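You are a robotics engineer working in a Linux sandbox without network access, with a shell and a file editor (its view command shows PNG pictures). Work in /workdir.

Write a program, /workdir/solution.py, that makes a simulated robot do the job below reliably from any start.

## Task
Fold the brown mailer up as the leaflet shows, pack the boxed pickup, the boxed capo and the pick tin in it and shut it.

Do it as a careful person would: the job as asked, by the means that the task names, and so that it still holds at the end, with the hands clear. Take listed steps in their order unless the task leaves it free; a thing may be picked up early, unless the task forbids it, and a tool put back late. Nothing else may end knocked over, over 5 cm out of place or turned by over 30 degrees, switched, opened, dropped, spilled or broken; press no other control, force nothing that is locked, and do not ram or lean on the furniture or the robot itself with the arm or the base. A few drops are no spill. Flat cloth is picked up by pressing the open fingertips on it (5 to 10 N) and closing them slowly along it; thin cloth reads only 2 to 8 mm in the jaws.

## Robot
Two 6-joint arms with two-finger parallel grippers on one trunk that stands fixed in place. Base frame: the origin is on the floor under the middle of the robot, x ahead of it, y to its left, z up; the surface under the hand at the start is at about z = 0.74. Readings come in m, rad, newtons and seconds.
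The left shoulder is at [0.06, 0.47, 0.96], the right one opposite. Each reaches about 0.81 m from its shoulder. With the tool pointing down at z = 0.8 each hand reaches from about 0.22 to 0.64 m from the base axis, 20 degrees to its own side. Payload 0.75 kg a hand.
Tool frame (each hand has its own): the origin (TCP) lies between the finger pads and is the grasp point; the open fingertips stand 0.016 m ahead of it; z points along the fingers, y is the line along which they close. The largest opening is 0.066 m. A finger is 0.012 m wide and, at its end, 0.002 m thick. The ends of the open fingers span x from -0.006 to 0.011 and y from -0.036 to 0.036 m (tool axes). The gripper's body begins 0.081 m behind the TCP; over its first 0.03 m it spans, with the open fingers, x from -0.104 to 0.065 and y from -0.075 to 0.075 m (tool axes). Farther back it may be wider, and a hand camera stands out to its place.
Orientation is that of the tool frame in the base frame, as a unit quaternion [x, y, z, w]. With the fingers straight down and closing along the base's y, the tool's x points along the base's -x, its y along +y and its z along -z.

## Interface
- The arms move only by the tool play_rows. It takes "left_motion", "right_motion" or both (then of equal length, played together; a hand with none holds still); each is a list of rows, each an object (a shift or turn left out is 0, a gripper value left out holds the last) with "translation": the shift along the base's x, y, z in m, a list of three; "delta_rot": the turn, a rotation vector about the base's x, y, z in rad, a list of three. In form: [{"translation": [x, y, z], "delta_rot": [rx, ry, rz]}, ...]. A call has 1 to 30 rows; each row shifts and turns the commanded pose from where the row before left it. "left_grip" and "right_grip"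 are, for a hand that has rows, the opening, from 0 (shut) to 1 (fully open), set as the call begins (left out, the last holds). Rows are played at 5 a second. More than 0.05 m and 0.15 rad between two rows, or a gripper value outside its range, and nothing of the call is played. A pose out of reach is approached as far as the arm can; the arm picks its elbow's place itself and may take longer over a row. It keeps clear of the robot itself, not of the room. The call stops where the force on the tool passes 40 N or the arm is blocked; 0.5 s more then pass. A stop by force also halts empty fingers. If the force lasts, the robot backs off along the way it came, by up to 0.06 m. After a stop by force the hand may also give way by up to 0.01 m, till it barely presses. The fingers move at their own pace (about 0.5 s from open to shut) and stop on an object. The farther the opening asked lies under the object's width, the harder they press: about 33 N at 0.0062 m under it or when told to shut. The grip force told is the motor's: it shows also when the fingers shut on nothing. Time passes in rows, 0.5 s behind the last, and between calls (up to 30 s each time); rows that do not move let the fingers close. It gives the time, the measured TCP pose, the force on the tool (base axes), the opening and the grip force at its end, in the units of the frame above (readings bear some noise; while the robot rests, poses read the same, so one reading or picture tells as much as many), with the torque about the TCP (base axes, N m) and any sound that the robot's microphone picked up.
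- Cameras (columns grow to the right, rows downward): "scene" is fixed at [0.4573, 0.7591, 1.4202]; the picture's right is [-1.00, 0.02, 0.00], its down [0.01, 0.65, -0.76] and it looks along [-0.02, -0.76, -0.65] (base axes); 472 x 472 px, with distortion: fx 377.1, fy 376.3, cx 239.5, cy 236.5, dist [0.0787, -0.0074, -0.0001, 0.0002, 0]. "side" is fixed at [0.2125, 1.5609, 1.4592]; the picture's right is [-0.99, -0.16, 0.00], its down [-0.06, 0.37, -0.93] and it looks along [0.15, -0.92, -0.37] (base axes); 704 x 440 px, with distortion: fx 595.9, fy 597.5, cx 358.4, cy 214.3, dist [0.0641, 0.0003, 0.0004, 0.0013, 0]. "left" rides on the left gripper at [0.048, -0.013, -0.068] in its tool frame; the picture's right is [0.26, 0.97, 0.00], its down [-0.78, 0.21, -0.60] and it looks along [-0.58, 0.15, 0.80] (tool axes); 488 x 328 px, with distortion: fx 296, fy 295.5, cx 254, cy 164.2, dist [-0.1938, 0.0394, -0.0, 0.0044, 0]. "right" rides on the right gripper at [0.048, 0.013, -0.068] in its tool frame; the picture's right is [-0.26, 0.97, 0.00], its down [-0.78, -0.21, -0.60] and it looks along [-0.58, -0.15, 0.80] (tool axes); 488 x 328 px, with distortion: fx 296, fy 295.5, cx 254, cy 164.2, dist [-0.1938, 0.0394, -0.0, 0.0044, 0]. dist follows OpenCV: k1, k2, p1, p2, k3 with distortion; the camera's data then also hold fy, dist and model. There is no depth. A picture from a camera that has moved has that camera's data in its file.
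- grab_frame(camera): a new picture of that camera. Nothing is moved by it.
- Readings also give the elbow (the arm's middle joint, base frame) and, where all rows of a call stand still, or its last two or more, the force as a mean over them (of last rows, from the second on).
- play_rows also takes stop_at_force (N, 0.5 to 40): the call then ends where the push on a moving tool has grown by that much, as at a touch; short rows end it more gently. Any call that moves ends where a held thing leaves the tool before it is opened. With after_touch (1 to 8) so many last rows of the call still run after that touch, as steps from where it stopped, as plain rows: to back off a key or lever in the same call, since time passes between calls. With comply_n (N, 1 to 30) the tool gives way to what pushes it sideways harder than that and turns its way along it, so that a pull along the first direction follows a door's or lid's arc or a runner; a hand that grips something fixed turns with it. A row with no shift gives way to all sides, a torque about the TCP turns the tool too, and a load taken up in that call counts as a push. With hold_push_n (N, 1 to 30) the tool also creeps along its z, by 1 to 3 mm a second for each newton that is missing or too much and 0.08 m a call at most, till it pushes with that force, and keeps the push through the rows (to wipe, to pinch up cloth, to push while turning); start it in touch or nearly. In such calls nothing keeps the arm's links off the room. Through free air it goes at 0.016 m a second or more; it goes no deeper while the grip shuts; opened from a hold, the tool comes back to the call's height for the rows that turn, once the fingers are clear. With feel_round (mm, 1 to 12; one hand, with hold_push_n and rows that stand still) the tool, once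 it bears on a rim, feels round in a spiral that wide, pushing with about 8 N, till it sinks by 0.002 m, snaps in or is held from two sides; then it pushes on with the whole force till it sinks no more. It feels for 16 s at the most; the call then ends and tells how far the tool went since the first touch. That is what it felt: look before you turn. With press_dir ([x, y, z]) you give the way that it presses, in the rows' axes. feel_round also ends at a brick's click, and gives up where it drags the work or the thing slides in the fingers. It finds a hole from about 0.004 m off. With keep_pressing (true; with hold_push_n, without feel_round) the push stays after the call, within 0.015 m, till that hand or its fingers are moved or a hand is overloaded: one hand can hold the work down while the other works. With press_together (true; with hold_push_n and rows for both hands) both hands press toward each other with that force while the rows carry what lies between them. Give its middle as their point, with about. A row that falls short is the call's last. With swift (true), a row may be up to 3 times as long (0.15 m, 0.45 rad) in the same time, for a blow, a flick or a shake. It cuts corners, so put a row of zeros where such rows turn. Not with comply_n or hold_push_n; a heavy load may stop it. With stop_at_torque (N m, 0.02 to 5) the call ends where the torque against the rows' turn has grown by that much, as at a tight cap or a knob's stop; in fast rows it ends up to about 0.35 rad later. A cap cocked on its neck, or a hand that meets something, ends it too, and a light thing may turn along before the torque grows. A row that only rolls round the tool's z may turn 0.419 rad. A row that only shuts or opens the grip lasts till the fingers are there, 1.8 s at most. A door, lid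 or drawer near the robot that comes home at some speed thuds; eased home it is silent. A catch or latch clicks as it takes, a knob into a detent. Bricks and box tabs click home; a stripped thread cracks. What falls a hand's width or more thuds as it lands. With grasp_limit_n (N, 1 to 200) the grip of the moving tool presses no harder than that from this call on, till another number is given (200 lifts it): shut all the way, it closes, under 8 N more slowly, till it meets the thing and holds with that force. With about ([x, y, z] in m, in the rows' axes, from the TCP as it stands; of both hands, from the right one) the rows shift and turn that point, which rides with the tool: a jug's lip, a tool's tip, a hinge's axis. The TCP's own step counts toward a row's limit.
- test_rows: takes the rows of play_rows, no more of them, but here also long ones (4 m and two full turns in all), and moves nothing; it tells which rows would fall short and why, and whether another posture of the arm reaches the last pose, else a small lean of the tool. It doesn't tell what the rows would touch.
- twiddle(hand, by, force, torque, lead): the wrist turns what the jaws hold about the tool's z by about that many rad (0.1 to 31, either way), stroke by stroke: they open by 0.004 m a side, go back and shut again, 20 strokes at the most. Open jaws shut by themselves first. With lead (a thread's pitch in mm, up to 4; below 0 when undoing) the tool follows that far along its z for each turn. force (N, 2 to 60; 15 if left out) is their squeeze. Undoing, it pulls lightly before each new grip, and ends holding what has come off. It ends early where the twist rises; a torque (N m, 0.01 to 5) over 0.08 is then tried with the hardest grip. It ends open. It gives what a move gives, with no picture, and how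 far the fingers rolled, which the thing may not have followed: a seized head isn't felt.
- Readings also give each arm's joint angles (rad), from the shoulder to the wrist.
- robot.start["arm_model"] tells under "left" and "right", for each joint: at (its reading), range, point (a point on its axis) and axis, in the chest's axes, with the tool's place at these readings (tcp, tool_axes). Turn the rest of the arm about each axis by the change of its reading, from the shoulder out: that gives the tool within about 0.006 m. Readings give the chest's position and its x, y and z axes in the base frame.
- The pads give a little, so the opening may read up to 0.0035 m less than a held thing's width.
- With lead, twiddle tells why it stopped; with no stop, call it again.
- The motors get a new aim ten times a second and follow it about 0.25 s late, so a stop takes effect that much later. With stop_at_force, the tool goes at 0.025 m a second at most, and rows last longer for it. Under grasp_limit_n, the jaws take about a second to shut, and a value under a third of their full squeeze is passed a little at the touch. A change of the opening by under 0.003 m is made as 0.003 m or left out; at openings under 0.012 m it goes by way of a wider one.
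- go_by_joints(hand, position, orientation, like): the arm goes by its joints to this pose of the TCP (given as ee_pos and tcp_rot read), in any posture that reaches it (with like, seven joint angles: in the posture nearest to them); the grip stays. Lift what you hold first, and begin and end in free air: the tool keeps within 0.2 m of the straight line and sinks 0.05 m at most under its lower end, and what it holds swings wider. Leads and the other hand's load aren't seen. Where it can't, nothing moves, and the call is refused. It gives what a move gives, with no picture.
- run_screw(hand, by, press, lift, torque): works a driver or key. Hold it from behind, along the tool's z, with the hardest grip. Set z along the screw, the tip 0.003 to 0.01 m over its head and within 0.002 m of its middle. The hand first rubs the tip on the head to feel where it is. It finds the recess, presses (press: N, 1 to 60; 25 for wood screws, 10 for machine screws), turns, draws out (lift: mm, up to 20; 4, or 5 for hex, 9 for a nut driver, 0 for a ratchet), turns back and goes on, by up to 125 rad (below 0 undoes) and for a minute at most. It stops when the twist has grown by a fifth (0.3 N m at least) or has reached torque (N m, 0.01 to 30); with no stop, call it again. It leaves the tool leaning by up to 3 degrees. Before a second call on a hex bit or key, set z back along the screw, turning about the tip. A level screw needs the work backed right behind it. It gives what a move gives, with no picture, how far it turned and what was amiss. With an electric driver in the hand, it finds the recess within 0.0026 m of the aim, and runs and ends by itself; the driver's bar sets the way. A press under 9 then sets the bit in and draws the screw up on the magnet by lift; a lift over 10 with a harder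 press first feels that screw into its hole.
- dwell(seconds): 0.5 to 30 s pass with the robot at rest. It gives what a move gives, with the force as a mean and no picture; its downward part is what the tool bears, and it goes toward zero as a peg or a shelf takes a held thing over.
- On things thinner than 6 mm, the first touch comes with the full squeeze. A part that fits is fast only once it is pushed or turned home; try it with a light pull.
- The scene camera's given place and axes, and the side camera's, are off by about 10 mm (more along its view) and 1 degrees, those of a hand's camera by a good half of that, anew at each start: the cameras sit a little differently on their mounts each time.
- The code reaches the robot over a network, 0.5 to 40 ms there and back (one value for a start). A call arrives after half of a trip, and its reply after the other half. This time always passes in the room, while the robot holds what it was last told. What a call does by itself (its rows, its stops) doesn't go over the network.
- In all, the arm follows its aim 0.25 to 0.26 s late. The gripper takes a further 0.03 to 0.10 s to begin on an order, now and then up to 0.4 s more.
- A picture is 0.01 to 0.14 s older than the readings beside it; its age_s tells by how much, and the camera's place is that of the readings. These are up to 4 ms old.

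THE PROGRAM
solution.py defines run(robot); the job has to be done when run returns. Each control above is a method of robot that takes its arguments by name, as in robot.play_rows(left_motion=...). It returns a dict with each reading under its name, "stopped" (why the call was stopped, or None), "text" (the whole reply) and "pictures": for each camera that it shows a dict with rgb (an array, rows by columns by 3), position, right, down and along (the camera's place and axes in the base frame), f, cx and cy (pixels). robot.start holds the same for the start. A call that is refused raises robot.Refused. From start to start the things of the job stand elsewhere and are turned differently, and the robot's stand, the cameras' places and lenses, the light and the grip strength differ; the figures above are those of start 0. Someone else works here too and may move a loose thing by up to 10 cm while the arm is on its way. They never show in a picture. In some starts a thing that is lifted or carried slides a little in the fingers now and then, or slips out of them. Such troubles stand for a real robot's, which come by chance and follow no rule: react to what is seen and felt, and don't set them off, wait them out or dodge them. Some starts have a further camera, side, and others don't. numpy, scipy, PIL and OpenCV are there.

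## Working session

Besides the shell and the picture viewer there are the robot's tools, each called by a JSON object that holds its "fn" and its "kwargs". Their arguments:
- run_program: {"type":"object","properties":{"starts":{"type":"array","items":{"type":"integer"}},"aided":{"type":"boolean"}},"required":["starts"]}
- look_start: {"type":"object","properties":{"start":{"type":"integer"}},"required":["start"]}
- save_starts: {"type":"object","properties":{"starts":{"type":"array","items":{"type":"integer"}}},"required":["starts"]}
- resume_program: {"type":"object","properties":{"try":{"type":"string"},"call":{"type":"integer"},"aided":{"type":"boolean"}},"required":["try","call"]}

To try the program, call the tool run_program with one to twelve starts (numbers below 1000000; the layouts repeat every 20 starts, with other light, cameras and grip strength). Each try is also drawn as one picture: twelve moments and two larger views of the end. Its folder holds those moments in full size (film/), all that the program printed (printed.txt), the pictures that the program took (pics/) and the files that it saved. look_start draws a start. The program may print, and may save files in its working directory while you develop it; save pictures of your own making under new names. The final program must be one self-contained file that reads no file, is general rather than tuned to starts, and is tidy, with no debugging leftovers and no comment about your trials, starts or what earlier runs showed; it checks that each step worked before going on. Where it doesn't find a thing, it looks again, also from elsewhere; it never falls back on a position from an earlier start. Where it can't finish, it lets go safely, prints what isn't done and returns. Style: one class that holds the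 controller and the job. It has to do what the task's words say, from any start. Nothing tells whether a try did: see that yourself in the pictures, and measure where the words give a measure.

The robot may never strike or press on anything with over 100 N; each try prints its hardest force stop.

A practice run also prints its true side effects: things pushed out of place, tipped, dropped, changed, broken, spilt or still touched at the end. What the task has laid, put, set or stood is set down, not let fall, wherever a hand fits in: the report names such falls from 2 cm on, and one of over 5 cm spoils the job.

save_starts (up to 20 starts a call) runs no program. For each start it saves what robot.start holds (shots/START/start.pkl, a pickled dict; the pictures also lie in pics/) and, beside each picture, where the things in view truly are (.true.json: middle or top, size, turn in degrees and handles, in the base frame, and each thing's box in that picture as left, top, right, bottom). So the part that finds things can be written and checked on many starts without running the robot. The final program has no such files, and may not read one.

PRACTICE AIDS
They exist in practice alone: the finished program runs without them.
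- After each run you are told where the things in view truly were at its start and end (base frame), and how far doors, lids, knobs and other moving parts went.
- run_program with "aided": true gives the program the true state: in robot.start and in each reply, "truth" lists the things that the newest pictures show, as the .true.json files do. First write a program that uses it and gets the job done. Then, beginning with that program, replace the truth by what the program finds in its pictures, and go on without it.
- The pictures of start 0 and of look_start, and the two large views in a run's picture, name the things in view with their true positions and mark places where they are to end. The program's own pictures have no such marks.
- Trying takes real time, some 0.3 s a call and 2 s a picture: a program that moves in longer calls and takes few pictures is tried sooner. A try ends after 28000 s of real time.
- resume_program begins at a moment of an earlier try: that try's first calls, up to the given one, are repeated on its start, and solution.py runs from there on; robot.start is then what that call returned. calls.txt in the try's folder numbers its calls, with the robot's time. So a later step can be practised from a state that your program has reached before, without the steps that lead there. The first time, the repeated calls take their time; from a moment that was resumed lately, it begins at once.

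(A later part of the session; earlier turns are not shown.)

```bash
cd /workdir && ls && wc -l dev/*.py && cat mk.sh && cat dev/base.py dev/ctl.py
```

```text
dev
mk.sh
pics
runs
shots
solution.py
start0
tmp
   79 dev/base.py
   79 dev/ctl.py
   42 dev/dry.py
   19 dev/e1.py
   17 dev/e2.py
   29 dev/e3.py
   25 dev/e4.py
   25 dev/e5.py
   24 dev/e6.py
   27 dev/e7.py
   29 dev/e8.py
   29 dev/e9.py
   21 dev/f1.py
   21 dev/f2.py
   22 dev/f3.py
   80 dev/flatfit.py
   28 dev/g1.py
   21 dev/g2.py
   13 dev/g3.py
   57 dev/geo.py
   24 dev/kin0.py
  106 dev/ops.py
   19 dev/sheet.py
   19 dev/trace.py
   24 dev/vis0.py
  879 total
cat dev/base.py dev/ctl.py dev/ops.py dev/$1.py > solution.py
import numpy as np, cv2, time, pickle
from scipy.spatial.transform import Rotation as Rot
np.set_printoptions(precision=4,suppress=True,linewidth=200)
def unit(v):
    v=np.array(v,float); return v/np.linalg.norm(v)
def tool(z, x):
    z=unit(z);x=np.array(x,float);x=unit(x-z*(x@z))
    return np.c_[x,np.cross(z,x),z]
def rv(v): return Rot.from_rotvec(v).as_matrix()
def logR(R): return Rot.from_matrix(R).as_rotvec()
IDX=[0,1,3,4,5,6]
class Arm:
    def __init__(s,m,chest=np.array([0,0.0002,0.9601])):
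        s.at=np.array(m['at'])[IDX];s.pt=np.array(m['point'])[IDX]+chest;s.ax=np.array(m['axis'])[IDX];s.ax/=np.linalg.norm(s.ax,axis=1)[:,None]
        s.rng=np.array(m['range'])[IDX];s.tcp=np.array(m['tcp'])+chest;s.R0=Rot.from_matrix(np.array(m['tool_axes']).T).as_matrix()
    def fk(s,q,jac=False):
        R=np.eye(3);t=np.zeros(3);P=[];A=[]
        for a,p,d in zip(s.ax,s.pt,q-s.at):
            P.append(R@p+t);A.append(R@a)
            Q=rv(a*d);t=R@(p-Q@p)+t;R=R@Q
        p=R@s.tcp+t
        if jac:
            A=np.array(A);return p,R@s.R0,np.vstack([np.cross(A,p-np.array(P)).T,A.T]),np.array(P)
        return p,R@s.R0
    def ik(s,p,R,q):
        q=q.copy()
        for i in range(30):
            a,B,J,_=s.fk(q,True);e=np.r_[p-a,Rot.from_matrix(R@B.T).as_rotvec()]
            if np.abs(e).max()<1e-6:break
            d=np.linalg.solve(J.T@J+1e-6*np.eye(6),J.T@e);q+=d/max(1,np.abs(d).max()/.3)
        return q
class Dev:
    def __init__(s,robot):
        s.r=robot; s.cmd={}; s.arm={h:Arm(robot.start['arm_model'][h]) for h in('left','right')}; s.last=robot.start; s.truth={}; s.log=[]; s.note(robot.start); s.n=0
    def note(s,r):
        if 'left_ee_pos' in r: s.last=r
        for t in r.get('truth',[]) or []: s.truth[t['name']]=t
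        s.log.append({k:v for k,v in r.items() if k not in('pictures','text')}); s.log[-1]['cmd']=dict(s.cmd)
        return r
    def pose(s,h):
        return np.array(s.last[h+'_ee_pos']),Rot.from_quat(s.last[h+'_tcp_rot']).as_matrix()
    def rows(s,p,R,way,step,turn):
        out=[]
        for q,Q in way:
            q=np.array(q,float);Q=R if Q is None else Q
            w=logR(Q@R.T);n=max(1,int(np.ceil(max(np.linalg.norm(q-p)/step,np.linalg.norm(w)/turn))))
            out+=[{'translation':list((q-p)/n),'delta_rot':list(w/n)}]*n
            p,R=q,Q
        return out
    def play(s,h,rows,grip=None,**k):
        for i in range(0,len(rows),30):
            a={h+'_motion':rows[i:i+30]}
            if grip is not None:a[h+'_grip']=grip
            if h in s.cmd:
                p,R=s.cmd[h]
                for w in rows[i:i+30]: p=p+w['translation'];R=rv(w['delta_rot'])@R
                s.cmd[h]=(p,R)
            r=s.note(s.r.play_rows(**a,**k))
            if r['stopped']: print('STOP',h,r['stopped'][:90]);s.cmd[h]=s.pose(h);break
        return r
    def move(s,h,way,grip=None,step=0.03,turn=0.12,**k):
        return s.play(h,s.rows(*s.cmd.get(h,s.pose(h)),way,step,turn),grip,**k)
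    def by(s,h,d,n=1,w=(0,0,0),**k):
        return s.play(h,[{'translation':list(np.array(d)/n),'delta_rot':list(np.array(w)/n)}]*n,**k)
    def go(s,h,p,R,**k):
        try:
            r=s.r.go_by_joints(hand=h,position=list(p),orientation=list(Rot.from_matrix(R).as_quat()),**k); s.cmd[h]=(np.array(p,float),R); return s.note(r)
        except s.r.Refused as e: print('REF',e)
    def pic(s,c):
        r=s.note(s.r.grab_frame(camera=c)); p=r['pictures'][c]
        s.log[-1]['pic']=(c,p); return p
    def show(s,h,tag=''):
        print(tag,h,np.array(s.last[h+'_ee_pos']),'F',s.last[h+'_contact_force'],'w',s.last[h+'_gripper_width'])
    def save(s): pickle.dump(s.log,open('log.pkl','wb'))
    def box(s):
        m=s.truth['brown mailer'];a=np.radians(m['yaw'])
        return np.r_[m['centre'][:2],0.74],rv([0,0,a])
    def angles(s):
        return {k[13:]:t['now'] for k,t in s.truth.items() if 'now' in t}
TIP=np.array([0.0025,0,0.016])
STIFF=np.array([75,265,227,14,37,14.])
BIAS={'left':np.array([-1.2,0,1,1,0,-1.3])/1e3,'right':np.array([1.2,0,-1,1,0,-1.3])/1e3}
Z={'translation':[0,0,0],'delta_rot':[0,0,0]}
class Ctl(Dev):
    def setup(s,dq):
        s.dq={h:np.radians(v) for h,v in dq.items()};s.bias={h:BIAS[h].copy() for h in dq};s.push={h:np.zeros(3) for h in dq};s.off={h:TIP for h in dq};s.side={};s.goal={};s.ref={}
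        for h,sg in(('left',1),('right',-1)):
            s.go(h,[0.33,0.3*sg,0.95],tool([0,0,-1],[-1,0,0]));s.sync(h)
    def sync(s,h):
        q=s.q(h);s.push[h]=np.zeros(3);sag,band,_=s.model(h,q);s.goal[h]=s.tip(h);s.ref[h]=q
        s.side[h]=np.clip((s.arm[h].ik(*s.cmd[h],q)-q-sag)/band,-1,1)
    def q(s,h): return s.arm[h].ik(*s.pose(h),np.array(s.last[h+'_joint angles'])[IDX])
    def tip(s,h):
        p,R=s.arm[h].fk(s.q(h)+s.dq[h]);return p+R@s.off[h],R
    def use(s,h,off):
        p,R=s.goal[h];s.goal[h]=(p+R@(off-s.off[h]),R);s.off[h]=np.array(off)
    def model(s,h,q):
        t,T,J,P=s.arm[h].fk(q,True);g=np.cross(J[3:].T,t-.1*T[:,2]-P)[:,2]
        return g*np.array([0,.042,.021,.07,.055,0])+s.bias[h],np.array([.0028,.03*abs(g[1]),.0073,.0027,.0034,.003]),np.cross(J[3:].T,t+T@s.off[h]-P)
    def plan(s,h,way,step,turn,least=1):
        tip=s.off[h];A=s.arm[h];p,R=s.goal[h];f=s.push[h];q=s.q(h);c=s.cmd[h];rows=[];side=s.side[h].copy();ref=s.ref[h]
        for w in way:
            a,B,F=(list(w)+[None]*2)[:3]
            a=p if a is None else np.array(a,float);B=R if B is None else B;F=f if F is None else np.array(F,float)
            w=logR(B@R.T);n=max(least,int(np.ceil(max(np.linalg.norm(a-p)/step,np.linalg.norm(w)/turn,np.linalg.norm(F-f)/3))))
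            for u in np.arange(1,n+1)/n:
                T=rv(w*u)@R;t=p+u*(a-p)-T@tip
                qn=A.ik(t,T,q+s.dq[h])
                if np.linalg.norm(A.fk(qn)[0]-t)>1e-3 or (qn<A.rng[:,0]).any() or (qn>A.rng[:,1]).any():raise Exception(f'UNREACH {h} {t} {qn}')
                q=qn-s.dq[h];sag,band,Jt=s.model(h,q);new=q+Jt@(f+u*(F-f))/STIFF
                side=np.clip(side+(new-ref)/0.0012,-1,1);ref=new
                cn=A.fk(ref+sag+band*side)
                dp=cn[0]-c[0];dw=logR(cn[1]@c[1].T);m=int(max(np.linalg.norm(dp)/.049,np.linalg.norm(dw)/.148))+1
                rows+=[{'translation':list(dp/m),'delta_rot':list(dw/m)}]*m;c=cn
            p,R,f=a,B,F
        s.side[h]=side;s.goal[h]=(p,R);s.push[h]=f;s.ref[h]=ref
        return rows
    def mv(s,h,way,grip=None,step=0.025,turn=0.1,fix=0,least=1,**k):
        r=s.play(h,s.plan(h,way,step,turn,least),grip,**k)
        if r['stopped']:s.sync(h)
        for i in range(fix):
            if np.linalg.norm(s.tip(h)[0]-s.goal[h][0])<0.001:break
            q=s.q(h);e=s.ref[h]-q;sag,band,_=s.model(h,q)
            seen=s.arm[h].ik(*s.cmd[h],q)-q-sag
            s.side[h]=np.where(abs(e)>.0015,np.sign(e),s.side[h])
            s.bias[h]+=np.where(np.sign(e)==np.sign(seen),0.6*np.clip(seen-band*s.side[h],-.005,.005)*(abs(seen)>band),0)
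            r=s.play(h,s.plan(h,[s.goal[h]],step,turn))
        return r
    def both(s,wl,wr,step=0.02,turn=0.1,least=1,**k):
        a=s.plan('left',wl,step,turn,least);b=s.plan('right',wr,step,turn,least)
        n=max(len(a),len(b));a+=[Z]*(n-len(a));b+=[Z]*(n-len(b))
        for i in range(0,n,30):
            for h,rows in(('left',a),('right',b)):
                p,R=s.cmd[h]
                for w in rows[i:i+30]: p=p+w['translation'];R=rv(w['delta_rot'])@R
                s.cmd[h]=(p,R)
            r=s.note(s.r.play_rows(left_motion=a[i:i+30],right_motion=b[i:i+30],**k))
            if r['stopped']:print('STOP',r['stopped'])
    def st(s,h,tag=''):
        o,M=s.box();p=s.tip(h)[0]
        print(tag,h[0],(M.T@(p-o)*1000).round(1),'err',(M.T@(p-s.goal[h][0])*1000).round(1),'F',(M.T@s.last[h+'_contact_force']).round(0))
    def look(s,tag,*cams):
        seen={}
        for c in cams:
            s.pic(c);s.log[-1]['tag']=tag
            for t in s.log[-1].get('truth',[]):
                if 'now' in t:seen[''.join(w[0] for w in t['name'].split()[2:])]=t['now']
        m=s.truth['brown mailer']
        print(tag,m['centre'],m['yaw'],m['tilt'],' '.join(f'{k}={v:.0f}' for k,v in seen.items() if abs(v)>.5))
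DQ33={'left':[.5,.3,-.4,-2.1,.5,.7],'right':[.3,0,-.1,-1.4,1.4,.6]}
def press(d,h,f,z):
    p,R=d.goal[h];p=np.r_[p[:2],z-.002];d.mv(h,[(p,R)],step=.003)
    for i in range(6):
        if d.tip(h)[0][2]-p[2]>.0018:break
        p=p-[0,0,.0015];d.mv(h,[(p,R)],step=.003)
    d.mv(h,[(np.r_[p[:2],d.tip(h)[0][2]],R,[0,0,-f])])
def unpress(d,h,up=.03):
    d.mv(h,[(None,None,[0,0,0]),(d.goal[h][0]+[0,0,up],None)],step=.01)
```

```bash
cd /workdir && cat dev/ops.py dev/f3.py dev/dry.py dev/geo.py
```

```text
import sys
UP=np.array([0,0,1.]);rad=np.radians
SH={'left':np.array([.06,.47,.96]),'right':np.array([.06,-.47,.96])}
def cs(a):return np.cos(rad(a)),np.sin(rad(a))
class Ops(Ctl):
    def W(s,*p):return s.o+s.M@(np.array(p[0] if len(p)==1 else p,float)/1000)
    def L(s,p):return s.M.T@(p-s.o)*1000
    def see(s,tag,*cams):
        s.look(tag,*cams);s.o,s.M=s.box()
    def solve(s,h,p,R):
        A=s.arm[h];t=p-R@s.off[h];v=t-.2*R[:,2]-SH[h]
        q=np.array([np.arctan2(v[1],v[0]),.4,1.,0,1.4,0]);B=A.fk(q)[1];q[5]=np.arctan2(B[:,1]@R[:,0],B[:,0]@R[:,0])*np.sign(A.ax[5]@A.R0[:,2])
        q=A.ik(t,R,q);q[5]=(q[5]+np.pi)%(2*np.pi)-np.pi
        return q if np.linalg.norm(A.fk(q)[0]-t)<5e-4 and (q>A.rng[:,0]+.05).all() and (q<A.rng[:,1]-.05).all() else None
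    def face(s,h,p,z,y,roll=0):
        z=s.M@unit(z);y=s.M@np.array(y,float);best=None
        for g in(1,-1):
            R=tool(z,np.cross(g*y,z));q=s.solve(h,p,R)
            if q is not None and(best is None or abs(q[5]-roll)<best[0]):best=abs(q[5]-roll),R
        if best is None:raise Exception(f'NOFACE {h} {p} {z}')
        return best[1]
    def travel(s,h,p,R,top=.12,grip=None,fix=0):
        a,B=s.goal[h];z=max(.74+top,p[2]);a=np.r_[a[:2],max(a[2],z)];b=np.r_[p[:2],z]
        qa=s.solve(h,a,B);qb=s.solve(h,b,R)
        if qa is None or qb is None:raise Exception(f'NOTRAVEL {h} {a} {b} {qa} {qb}')
        way=[(a,B,[0,0,0])];n=int(np.abs(qb-qa).max()/.1)+1
        for u in np.arange(1,n+1)/n:
            T=s.arm[h].fk(qa+u*(qb-qa))[1];way.append((a+u*(b-a),T))
        s.mv(h,way,step=.04,turn=.125);s.mv(h,[(p,R)],grip=grip,step=.03,fix=fix)
    def park(s,h):
        s.use(h,TIP);s.travel(h,np.array([.33,.33*np.sign(SH[h][1]),.93]),tool([0,0,-1],[-1,0,0]),top=.19)
    def lean(s,h,p,least=0):
        u=unit((p-SH[h])*[1,1,0]);r=np.linalg.norm((p-SH[h])[:2]);a=max(least,np.degrees(np.arcsin(np.clip((r-.56)/.2,0,.8))))
        return tool(u*np.sin(rad(a))-UP*np.cos(rad(a)),-u)
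    def hold(s,h,x,y,f=8,R=None):
        s.use(h,TIP);R=s.lean(h,s.W(x,y,0),20) if R is None else R
        s.travel(h,s.W(x,y,12),R,grip=0,fix=1);press(s,h,f,.743)
    def tell(s,h,tag):print(tag,'w',round(s.last[h+'_gripper_width']*1000),s.last[h+'_gripper_force'],end=' ');s.look('',h)
    def width(s,h):return s.last[h+'_gripper_width']*1000
    def settle(s,h):
        for i in range(10):
            w=s.width(h);s.note(s.r.dwell(seconds=.5))
            if w-s.width(h)<.6:break
    def finger(s,h,sg,w=None):s.use(h,TIP+[0,sg*(s.width(h) if w is None else w)/2000,0])
    def lift(s,h,hinge,u,L,top,wait=0,w=0,r=42,first=45,end=15,mid=4):
        u=np.array([*u,0.]);hinge=np.array([*hinge,0.]);U=s.M@u
        R0=s.face(h,s.W(hinge+u*(L+w)),-np.tan(rad(7))*u-UP,u);sg=-np.sign(R0[2,1]);T=lambda a:rv(np.cross(U,UP)*rad(7-a))@R0
        def P(a,r,t=0):
            c,n=cs(a);C,N=cs(a/2);return s.W(hinge+u*(r*c+t*n+w*C)+UP*(1+r*n-t*c+w*N))
        for k in range(3):
            s.finger(h,sg,66);s.travel(h,s.W(hinge+u*(L+w+5+2*k)+UP*8),R0,grip=1,fix=1,top=.08 if k==0 else .02)
            p=s.W(hinge+u*(L+w+5+2*k)-UP*(1.5+k));s.mv(h,[(p,)],step=.004);out=[]
            s.mv(h,[(p-U*(.005+.002*k),)],step=.004)
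            for z in np.arange(0,7+k,.7):
                g=s.width(h);s.finger(h,sg);s.mv(h,[(np.r_[s.goal[h][0][:2],p[2]+z/1000],)],grip=.3,grasp_limit_n=1.5)
                if g-s.width(h)>.6:s.settle(h)
                s.finger(h,sg);t=s.L(s.tip(h)[0])-hinge;out.append(f'{t@u-L-w:.1f},{t[2]:.1f}/{s.width(h):.0f}')
            print(out[0],out[1],out[4],out[-1])
            e=(s.goal[h][0]-P(4,L))*[1,1,0];ok=s.width(h)>24
            if ok:s.mv(h,[(P(a,L)+e,) for a in np.linspace(8,first,6)],step=.003);s.settle(h);ok=s.width(h)>24;s.tell(h,f'{first} {s.M.T@e*1000}')
            s.mv(h,[s.goal[h]],grip=1,grasp_limit_n=200,least=2);s.finger(h,sg,66)
            if ok:break
        else:raise Exception('no edge')
        s.o,s.M=s.box();s.mv(h,[(P(first-5,L+10),),(P(20,L+10),T(15)),(P(0,L+6)+UP*.002,)],step=.01)
        a0=(first-11-11*(w>0))*.5;s.finger(h,sg,58);d=UP*(.743-P(a0,L)[2])
        s.mv(h,[(P(a0,L)+d,)],grip=.55,grasp_limit_n=1.5,step=.004);s.settle(h)
        s.mv(h,[(P(a,L)+d,) for a in np.linspace(a0+5,50,6)],step=.004)
        s.finger(h,sg,36);s.mv(h,[(P(90,r,2),T(mid))],step=.005,grip=.55,grasp_limit_n=200);s.tell(h,90)
        s.mv(h,[(P(a,r,2),) for a in(100,110,120)],step=.006)
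        s.mv(h,[(P(a,r,2),T(end)) for a in np.linspace(130,top,5)],step=.008);s.tell(h,'top')
        if wait:s.note(s.r.dwell(seconds=wait))
        s.mv(h,[(P(a,r,2),) for a in np.linspace(top,75,6)]+[(P(75,r+10,4)+UP*.03,)],step=.012);s.tell(h,'free')
    def pinch(s,h,p,normal,z=(0,0,-1),roll=0,top=.12,grip=0):
        s.use(h,TIP);R=s.face(h,s.W(p),z,normal,roll);s.travel(h,s.W(p),R,top,grip=.6,fix=1);s.mv(h,[s.goal[h]],grip=grip,least=3)
    def T(s,z,x):return s.M@tool(z,x)
    def grab(s,h,p,R,top=.12,grip=0,wide=.6,F=200,back=30):
        s.use(h,TIP);p=s.W(p);s.travel(h,p-R[:,2]*back/1000,R,top,grip=wide,fix=1);s.mv(h,[(p,R)],step=.01);s.mv(h,[s.goal[h]],grip=grip,least=4 if F>9 else 9,grasp_limit_n=F)
    def release(s,h,grip=.5,up=.06):
        s.mv(h,[(None,None,[0,0,0])],grip=grip,least=2);p,R=s.goal[h];s.mv(h,[(p-R[:,2]*up,R)])
    def carry(s,h,x,y,yaw):
        p,R=s.goal[h];p=s.L(p);R=s.M.T@R;a=np.arctan2(s.M[1,0],s.M[0,0]);o=s.o.copy();way=[]
        for u in np.linspace(.1,1,10):
            s.o=o+u*(np.array([x,y,.74])-o);s.M=rv([0,0,a+u*(rad(yaw)-a)]);way.append((s.W(p),s.M@R))
        s.mv(h,way,step=.012,turn=.05)
    def swing(s,h,sx,top=148,wait=10):
        def P(a):c,n=cs(a);return np.array([sx*(100+44*c),-61.6+44*n,43])
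        s.pinch(h,P(0),(0,1,0),roll=-sx*1.3);R=s.goal[h][1];s.look('pinch',h)
        s.mv(h,[(s.W(P(a)),rv([0,0,sx*rad(a)])@R) for a in np.linspace(0,top,21)],turn=.13);s.look('top',h)
        s.note(s.r.dwell(seconds=wait))
        s.mv(h,[(s.W(P(a)),rv([0,0,sx*rad(a)])@R) for a in np.linspace(top,92,9)],turn=.13)
        s.release(h,.3);s.look('free',h)
    def check(s,name):
        s.note(s.r.dwell(seconds=.5));n=len(s.log)-1+s.n0
        pickle.dump({k:v for k,v in s.__dict__.items() if k not in('r','log')}|{'n0':n},open(f'ck_{name}.pkl','wb'));print('CHECK',name,n)
def run(robot):
    d=Ops.__new__(Ops);todo=STAGES
    if RESUME:
        sys.modules['__main__'].Arm=Arm;d.__dict__.update(pickle.load(open(f'/workdir/runs/{RESUME[0]}/ck_{RESUME[1]}.pkl','rb')));d.r=robot;d.log=[{}]
        d.arm={h:Arm(m) for h,m in d.models.items()}
        todo=STAGES[[f.__name__ for f in STAGES].index(RESUME[1])+1:]
    else:
        d.__init__(robot);d.n0=0;d.models=robot.start['arm_model'];d.setup(DQ33);d.o,d.M=d.box()
    try:
        for f in todo:
            f(d);A=d.arm;d.arm=None;d.check(f.__name__);d.arm=A
    finally:d.save()
def hooks(d):pass
def shift(d,x,y,yaw):
    d.pinch('left',(-175,0,50),(1,0,0));d.carry('left',x,y,yaw);d.release('left');d.see('moved','scene')
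def lean_x(a):return (0,np.sin(rad(a)),-np.cos(rad(a)))
def ear(d):
    shift(d,.33,.06,-90)
    d.hold('right',20,92);d.see('held','scene')
    d.lift('left',(-100,92),(-1,0),58.5,152,10,r=38);unpress(d,'right')
def back(d):
    h='left';d.hold('right',30,-10);d.see('held','scene')
    def P(a,top=90):
        c,n=cs(a);return d.W(-100,61.6+38*c-40*n,1.5+38*n+40*c),d.T(lean_x(-35+a*60/top),(0,1,0))
    d.grab(h,(-100,99.6,41.5),P(0)[1],F=8);d.tell(h,'pinch')
    for a in(30,60,91):
        d.mv(h,[P(b) for b in np.linspace(a-25,a,5)],step=.006);d.look(a,h,'side')
    d.note(d.r.dwell(seconds=15));d.mv(h,[P(b) for b in np.linspace(85,55,5)],step=.008);d.release(h);d.see('free',h,'scene','side');unpress(d,'right');d.park('right')
def front(d):
    shift(d,.39,.03,-80)
    d.hold('left',-50,35,10,R=d.T([.35,0,-1],[-1,0,0]));d.see('held','scene')
    d.lift('right',(40,-61.6),(0,-1),69.1,152,12,r=48,end=25);unpress(d,'left',.1);d.park('right')
    d.park('left');d.see('front','scene','side')
STAGES=[hooks,ear,back,front];RESUME=('028_start33','hooks')
import sys,pickle,json,glob,numpy as np,runpy,os,io,contextlib
from scipy.spatial.transform import Rotation as Rot
class Fake:
    class Refused(Exception):pass
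    def __init__(s,n,G):
        s.start=pickle.load(open(f'/workdir/shots/{n%20}/start.pkl','rb'));T={}
        for f in glob.glob(f'/workdir/shots/{n%20}/pics/*.true.json'):
            for t in json.load(open(f))['things']:T[t['name']]=t
        s.truth=list(T.values());s.start['truth']=s.truth;s.st={k:v for k,v in s.start.items() if k not in('pictures','arm_model')};s.st['stopped']=None
        s.A={h:G['Arm'](s.start['arm_model'][h]) for h in('left','right')};s.n=0;s.ext=[]
    def set(s,h,p,R):
        s.D=None
        IDX=[0,1,3,4,5,6];q=np.array(s.st[h+'_joint angles']);q[IDX]=s.A[h].ik(p,R,q[IDX])
        s.st[h+'_ee_pos']=list(p);s.st[h+'_tcp_rot']=list(Rot.from_matrix(R).as_quat());s.st[h+'_joint angles']=list(q)
    def play_rows(s,**k):
        for h in('left','right'):
            rows=k.get(h+'_motion') or [];assert len(rows)<=30
            for r in rows:
                assert np.linalg.norm(r['translation'])<=.05 and np.linalg.norm(r['delta_rot'])<=.15,r
                s.set(h,np.array(s.st[h+'_ee_pos'])+r['translation'],Rot.from_rotvec(r['delta_rot']).as_matrix()@Rot.from_quat(s.st[h+'_tcp_rot']).as_matrix())
            if rows:
                q=np.array(s.st[h+'_joint angles']);s.ext.append((h,q[3],q[5],abs(q[4]),abs(q[6])))
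        s.n+=1;return dict(s.st)
    def go_by_joints(s,hand,position,orientation,**k):
        s.set(hand,np.array(position),Rot.from_quat(orientation).as_matrix());return dict(s.st)
    def grab_frame(s,camera):return {'pictures':{camera:s.start['pictures'][camera]},'truth':s.truth}
    def dwell(s,seconds):return dict(s.st)
os.chdir('/workdir/tmp')
for n in sys.argv[1:]:
    G=runpy.run_path('/workdir/solution.py');F=Fake(int(n),G)
    if G.get('RESUME'):
        sys.modules['__main__'].Arm=G['Arm'];ck=pickle.load(open('/workdir/runs/%s/ck_%s.pkl'%G['RESUME'],'rb'));F.st=dict(ck['last']);F.st.pop('truth',0);F.truth=list(ck['truth'].values())
    if 'Ops' in G:
        c=G['Ops'].carry
        def carry(d,h,x,y,yaw,c=c):
            c(d,h,x,y,yaw);m=[t for t in F.truth if t['name']=='brown mailer'][0];m['centre']=[x,y,.741];m['yaw']=yaw
        G['Ops'].carry=carry
    try:
        with contextlib.redirect_stdout(io.StringIO()):G['run'](F)
        print(n,'ok',F.n,[(h,np.min([e[1:3] for e in F.ext if e[0]==h],0).round(2),np.max([e[2:] for e in F.ext if e[0]==h],0).round(2)) for h in {e[0] for e in F.ext}])
    except Exception as e:
        import traceback;tb=traceback.extract_tb(e.__traceback__);print(n,repr(e),[(t.lineno,t.line[:80]) for t in tb if t.name not in('<module>','run','mv','plan')])
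import numpy as np,cv2
from scipy.spatial.transform import Rotation as Rot
np.set_printoptions(precision=1,suppress=True,linewidth=200)
rad=np.radians
def rv(v): return Rot.from_rotvec(v).as_matrix()
def unit(v):v=np.array(v,float);return v/np.linalg.norm(v)
def tool(z,x):
    z=unit(z);x=np.array(x,float);x=unit(x-z*(x@z));return np.c_[x,np.cross(z,x),z]
def rect(a,b,c,d):return [(a,c),(b,c),(b,d),(a,d)]
PAN={'base':(None,(0,0),(0,1),rect(-103.2,103.2,-61.6,61.6)),'fw':('base',(0,-61.6),(0,-1),rect(-100,100,-130.7,-61.6)),'bw':('base',(0,61.6),(0,1),rect(-100,100,61.6,130.5)),
 'l':('bw',(0,130.5),(0,1),rect(-92.8,92.8,130.5,250.2)),'tf':('l',(0,250.2),(0,1),rect(-88.5,88.5,250.2,312.3))}
EAR=[(100,64.3),(153.5,64.3),(158.5,69),(158.5,113),(133,126),(100,128.3)]
WING=[(93,243.5),(153,222.3),(153,183.5),(143,169),(132,155.5),(122,145.5),(112,138.7),(102,134.5),(93,133)]
for n,g in(('l',-1),('r',1)):
    f=lambda P,k=1:[(g*x,k*y) for x,y in P]
    PAN.update({n+'fe':('fw',(g*100,0),(g,0),f(EAR,-1)),n+'be':('bw',(g*100,0),(g,0),f(EAR)),n+'lw':('l',(g*92.8,0),(g,0),f(WING)),
     n+'ow':('base',(g*103.2,0),(g,0),f(rect(103.2,172.4,-62.3,62.3))),n+'wt':(n+'ow',(g*172.4,0),(g,0),f(rect(172.4,179.1,-55.5,55.5))),n+'iw':(n+'wt',(g*179.1,0),(g,0),f(rect(179.1,244.5,-55.5,55.5)))})
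def frames(A):
    F={}
    for n,(par,h,u,_) in PAN.items():
        R,t=F.get(par,(np.eye(3),np.zeros(3)));h=np.array([*h,1.5]);Q=rv(np.cross([*u,0],[0,0,1.])*rad(A.get(n,0)));F[n]=(R@Q,R@(h-Q@h)+t)
    return F
def at(A,n,x,y,z=1.5):R,t=frames(A)[n];return R@[x,y,z]+t
def grid(a,b,c,d,e,f,s=9):
    G=np.stack(np.meshgrid(*[np.linspace(p,q,max(2,int(abs(q-p)/s)+1)) for p,q in((a,b),(c,d),(e,f))]),-1).reshape(-1,3);return G
def hand(tip,R,w,side=1):
    """tip = middle between the finger tips, mm"""
    P={}
    for g,n in((1,'f+'),(-1,'f-')):
        P[n]=np.vstack([grid(-3.5-26.5*min(1,d/64),8.5+18.5*min(1,d/64),g*w/2,g*(w/2+2+min(d,64)*.3),16-d,16-d) for d in np.arange(0,91,6)])
    P['rail']=grid(-25,25,-76,76,-75,-102);P['cam']=grid(38,62,-34,34,-68,-92);P['house']=grid(-115,-25,-30,30,-90,-137);P['wrist']=grid(-30,30,-35,35,-102,-230,14)
    return {k:(v-[2.5,0,16])@R.T+tip for k,v in P.items()}
def clear(A,H,lim=12,skip=()):
    out={};F=frames(A)
    for n,(R,t) in F.items():
        poly=np.array(PAN[n][3],np.float32)
        for k,P in H.items():
            Q=(P-t)@R;m=abs(Q[:,2]-1.5)<lim+2
            if m.any():
                d=min(np.hypot(max(0,-cv2.pointPolygonTest(poly,(float(x),float(y)),True)),max(0,abs(z-1.5)-1.5)) for x,y,z in Q[m])
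                if d<lim and (k,n) not in skip:out[k+':'+n]=round(d)
    return out
def apart(H,G):
    from scipy.spatial import cKDTree
    return min((round(cKDTree(P).query(Q)[0].min()),k,n) for k,P in H.items() for n,Q in G.items())
def draw(scenes,file='/workdir/tmp/a.png',k=.9):
    rows=[]
    for A,Hs in scenes:
        ims=[]
        for V in(np.array([[1,0,0],[0,0,-1.]]),np.array([[1,0,0],[0,-1,0.]]),np.array([[0,1,0],[0,0,-1.]])):
            im=np.full((300,440,3),255,np.uint8);o=np.array([220,280 if V[1,2] else 150])
            for n,(R,t) in frames(A).items():cv2.polylines(im,[((np.c_[PAN[n][3],np.full(len(PAN[n][3]),1.5)]@R.T+t)@V.T*k+o).astype(np.int32)],True,(30,90,160))
            for H,c in zip(Hs,((200,0,0),(0,140,0))):
                for P in H.values():cv2.polylines(im,[cv2.convexHull((P@V.T*k+o).astype(np.int32))],True,c)
            ims.append(im)
        rows.append(np.hstack(ims))
    cv2.imwrite(file,np.vstack(rows))
```

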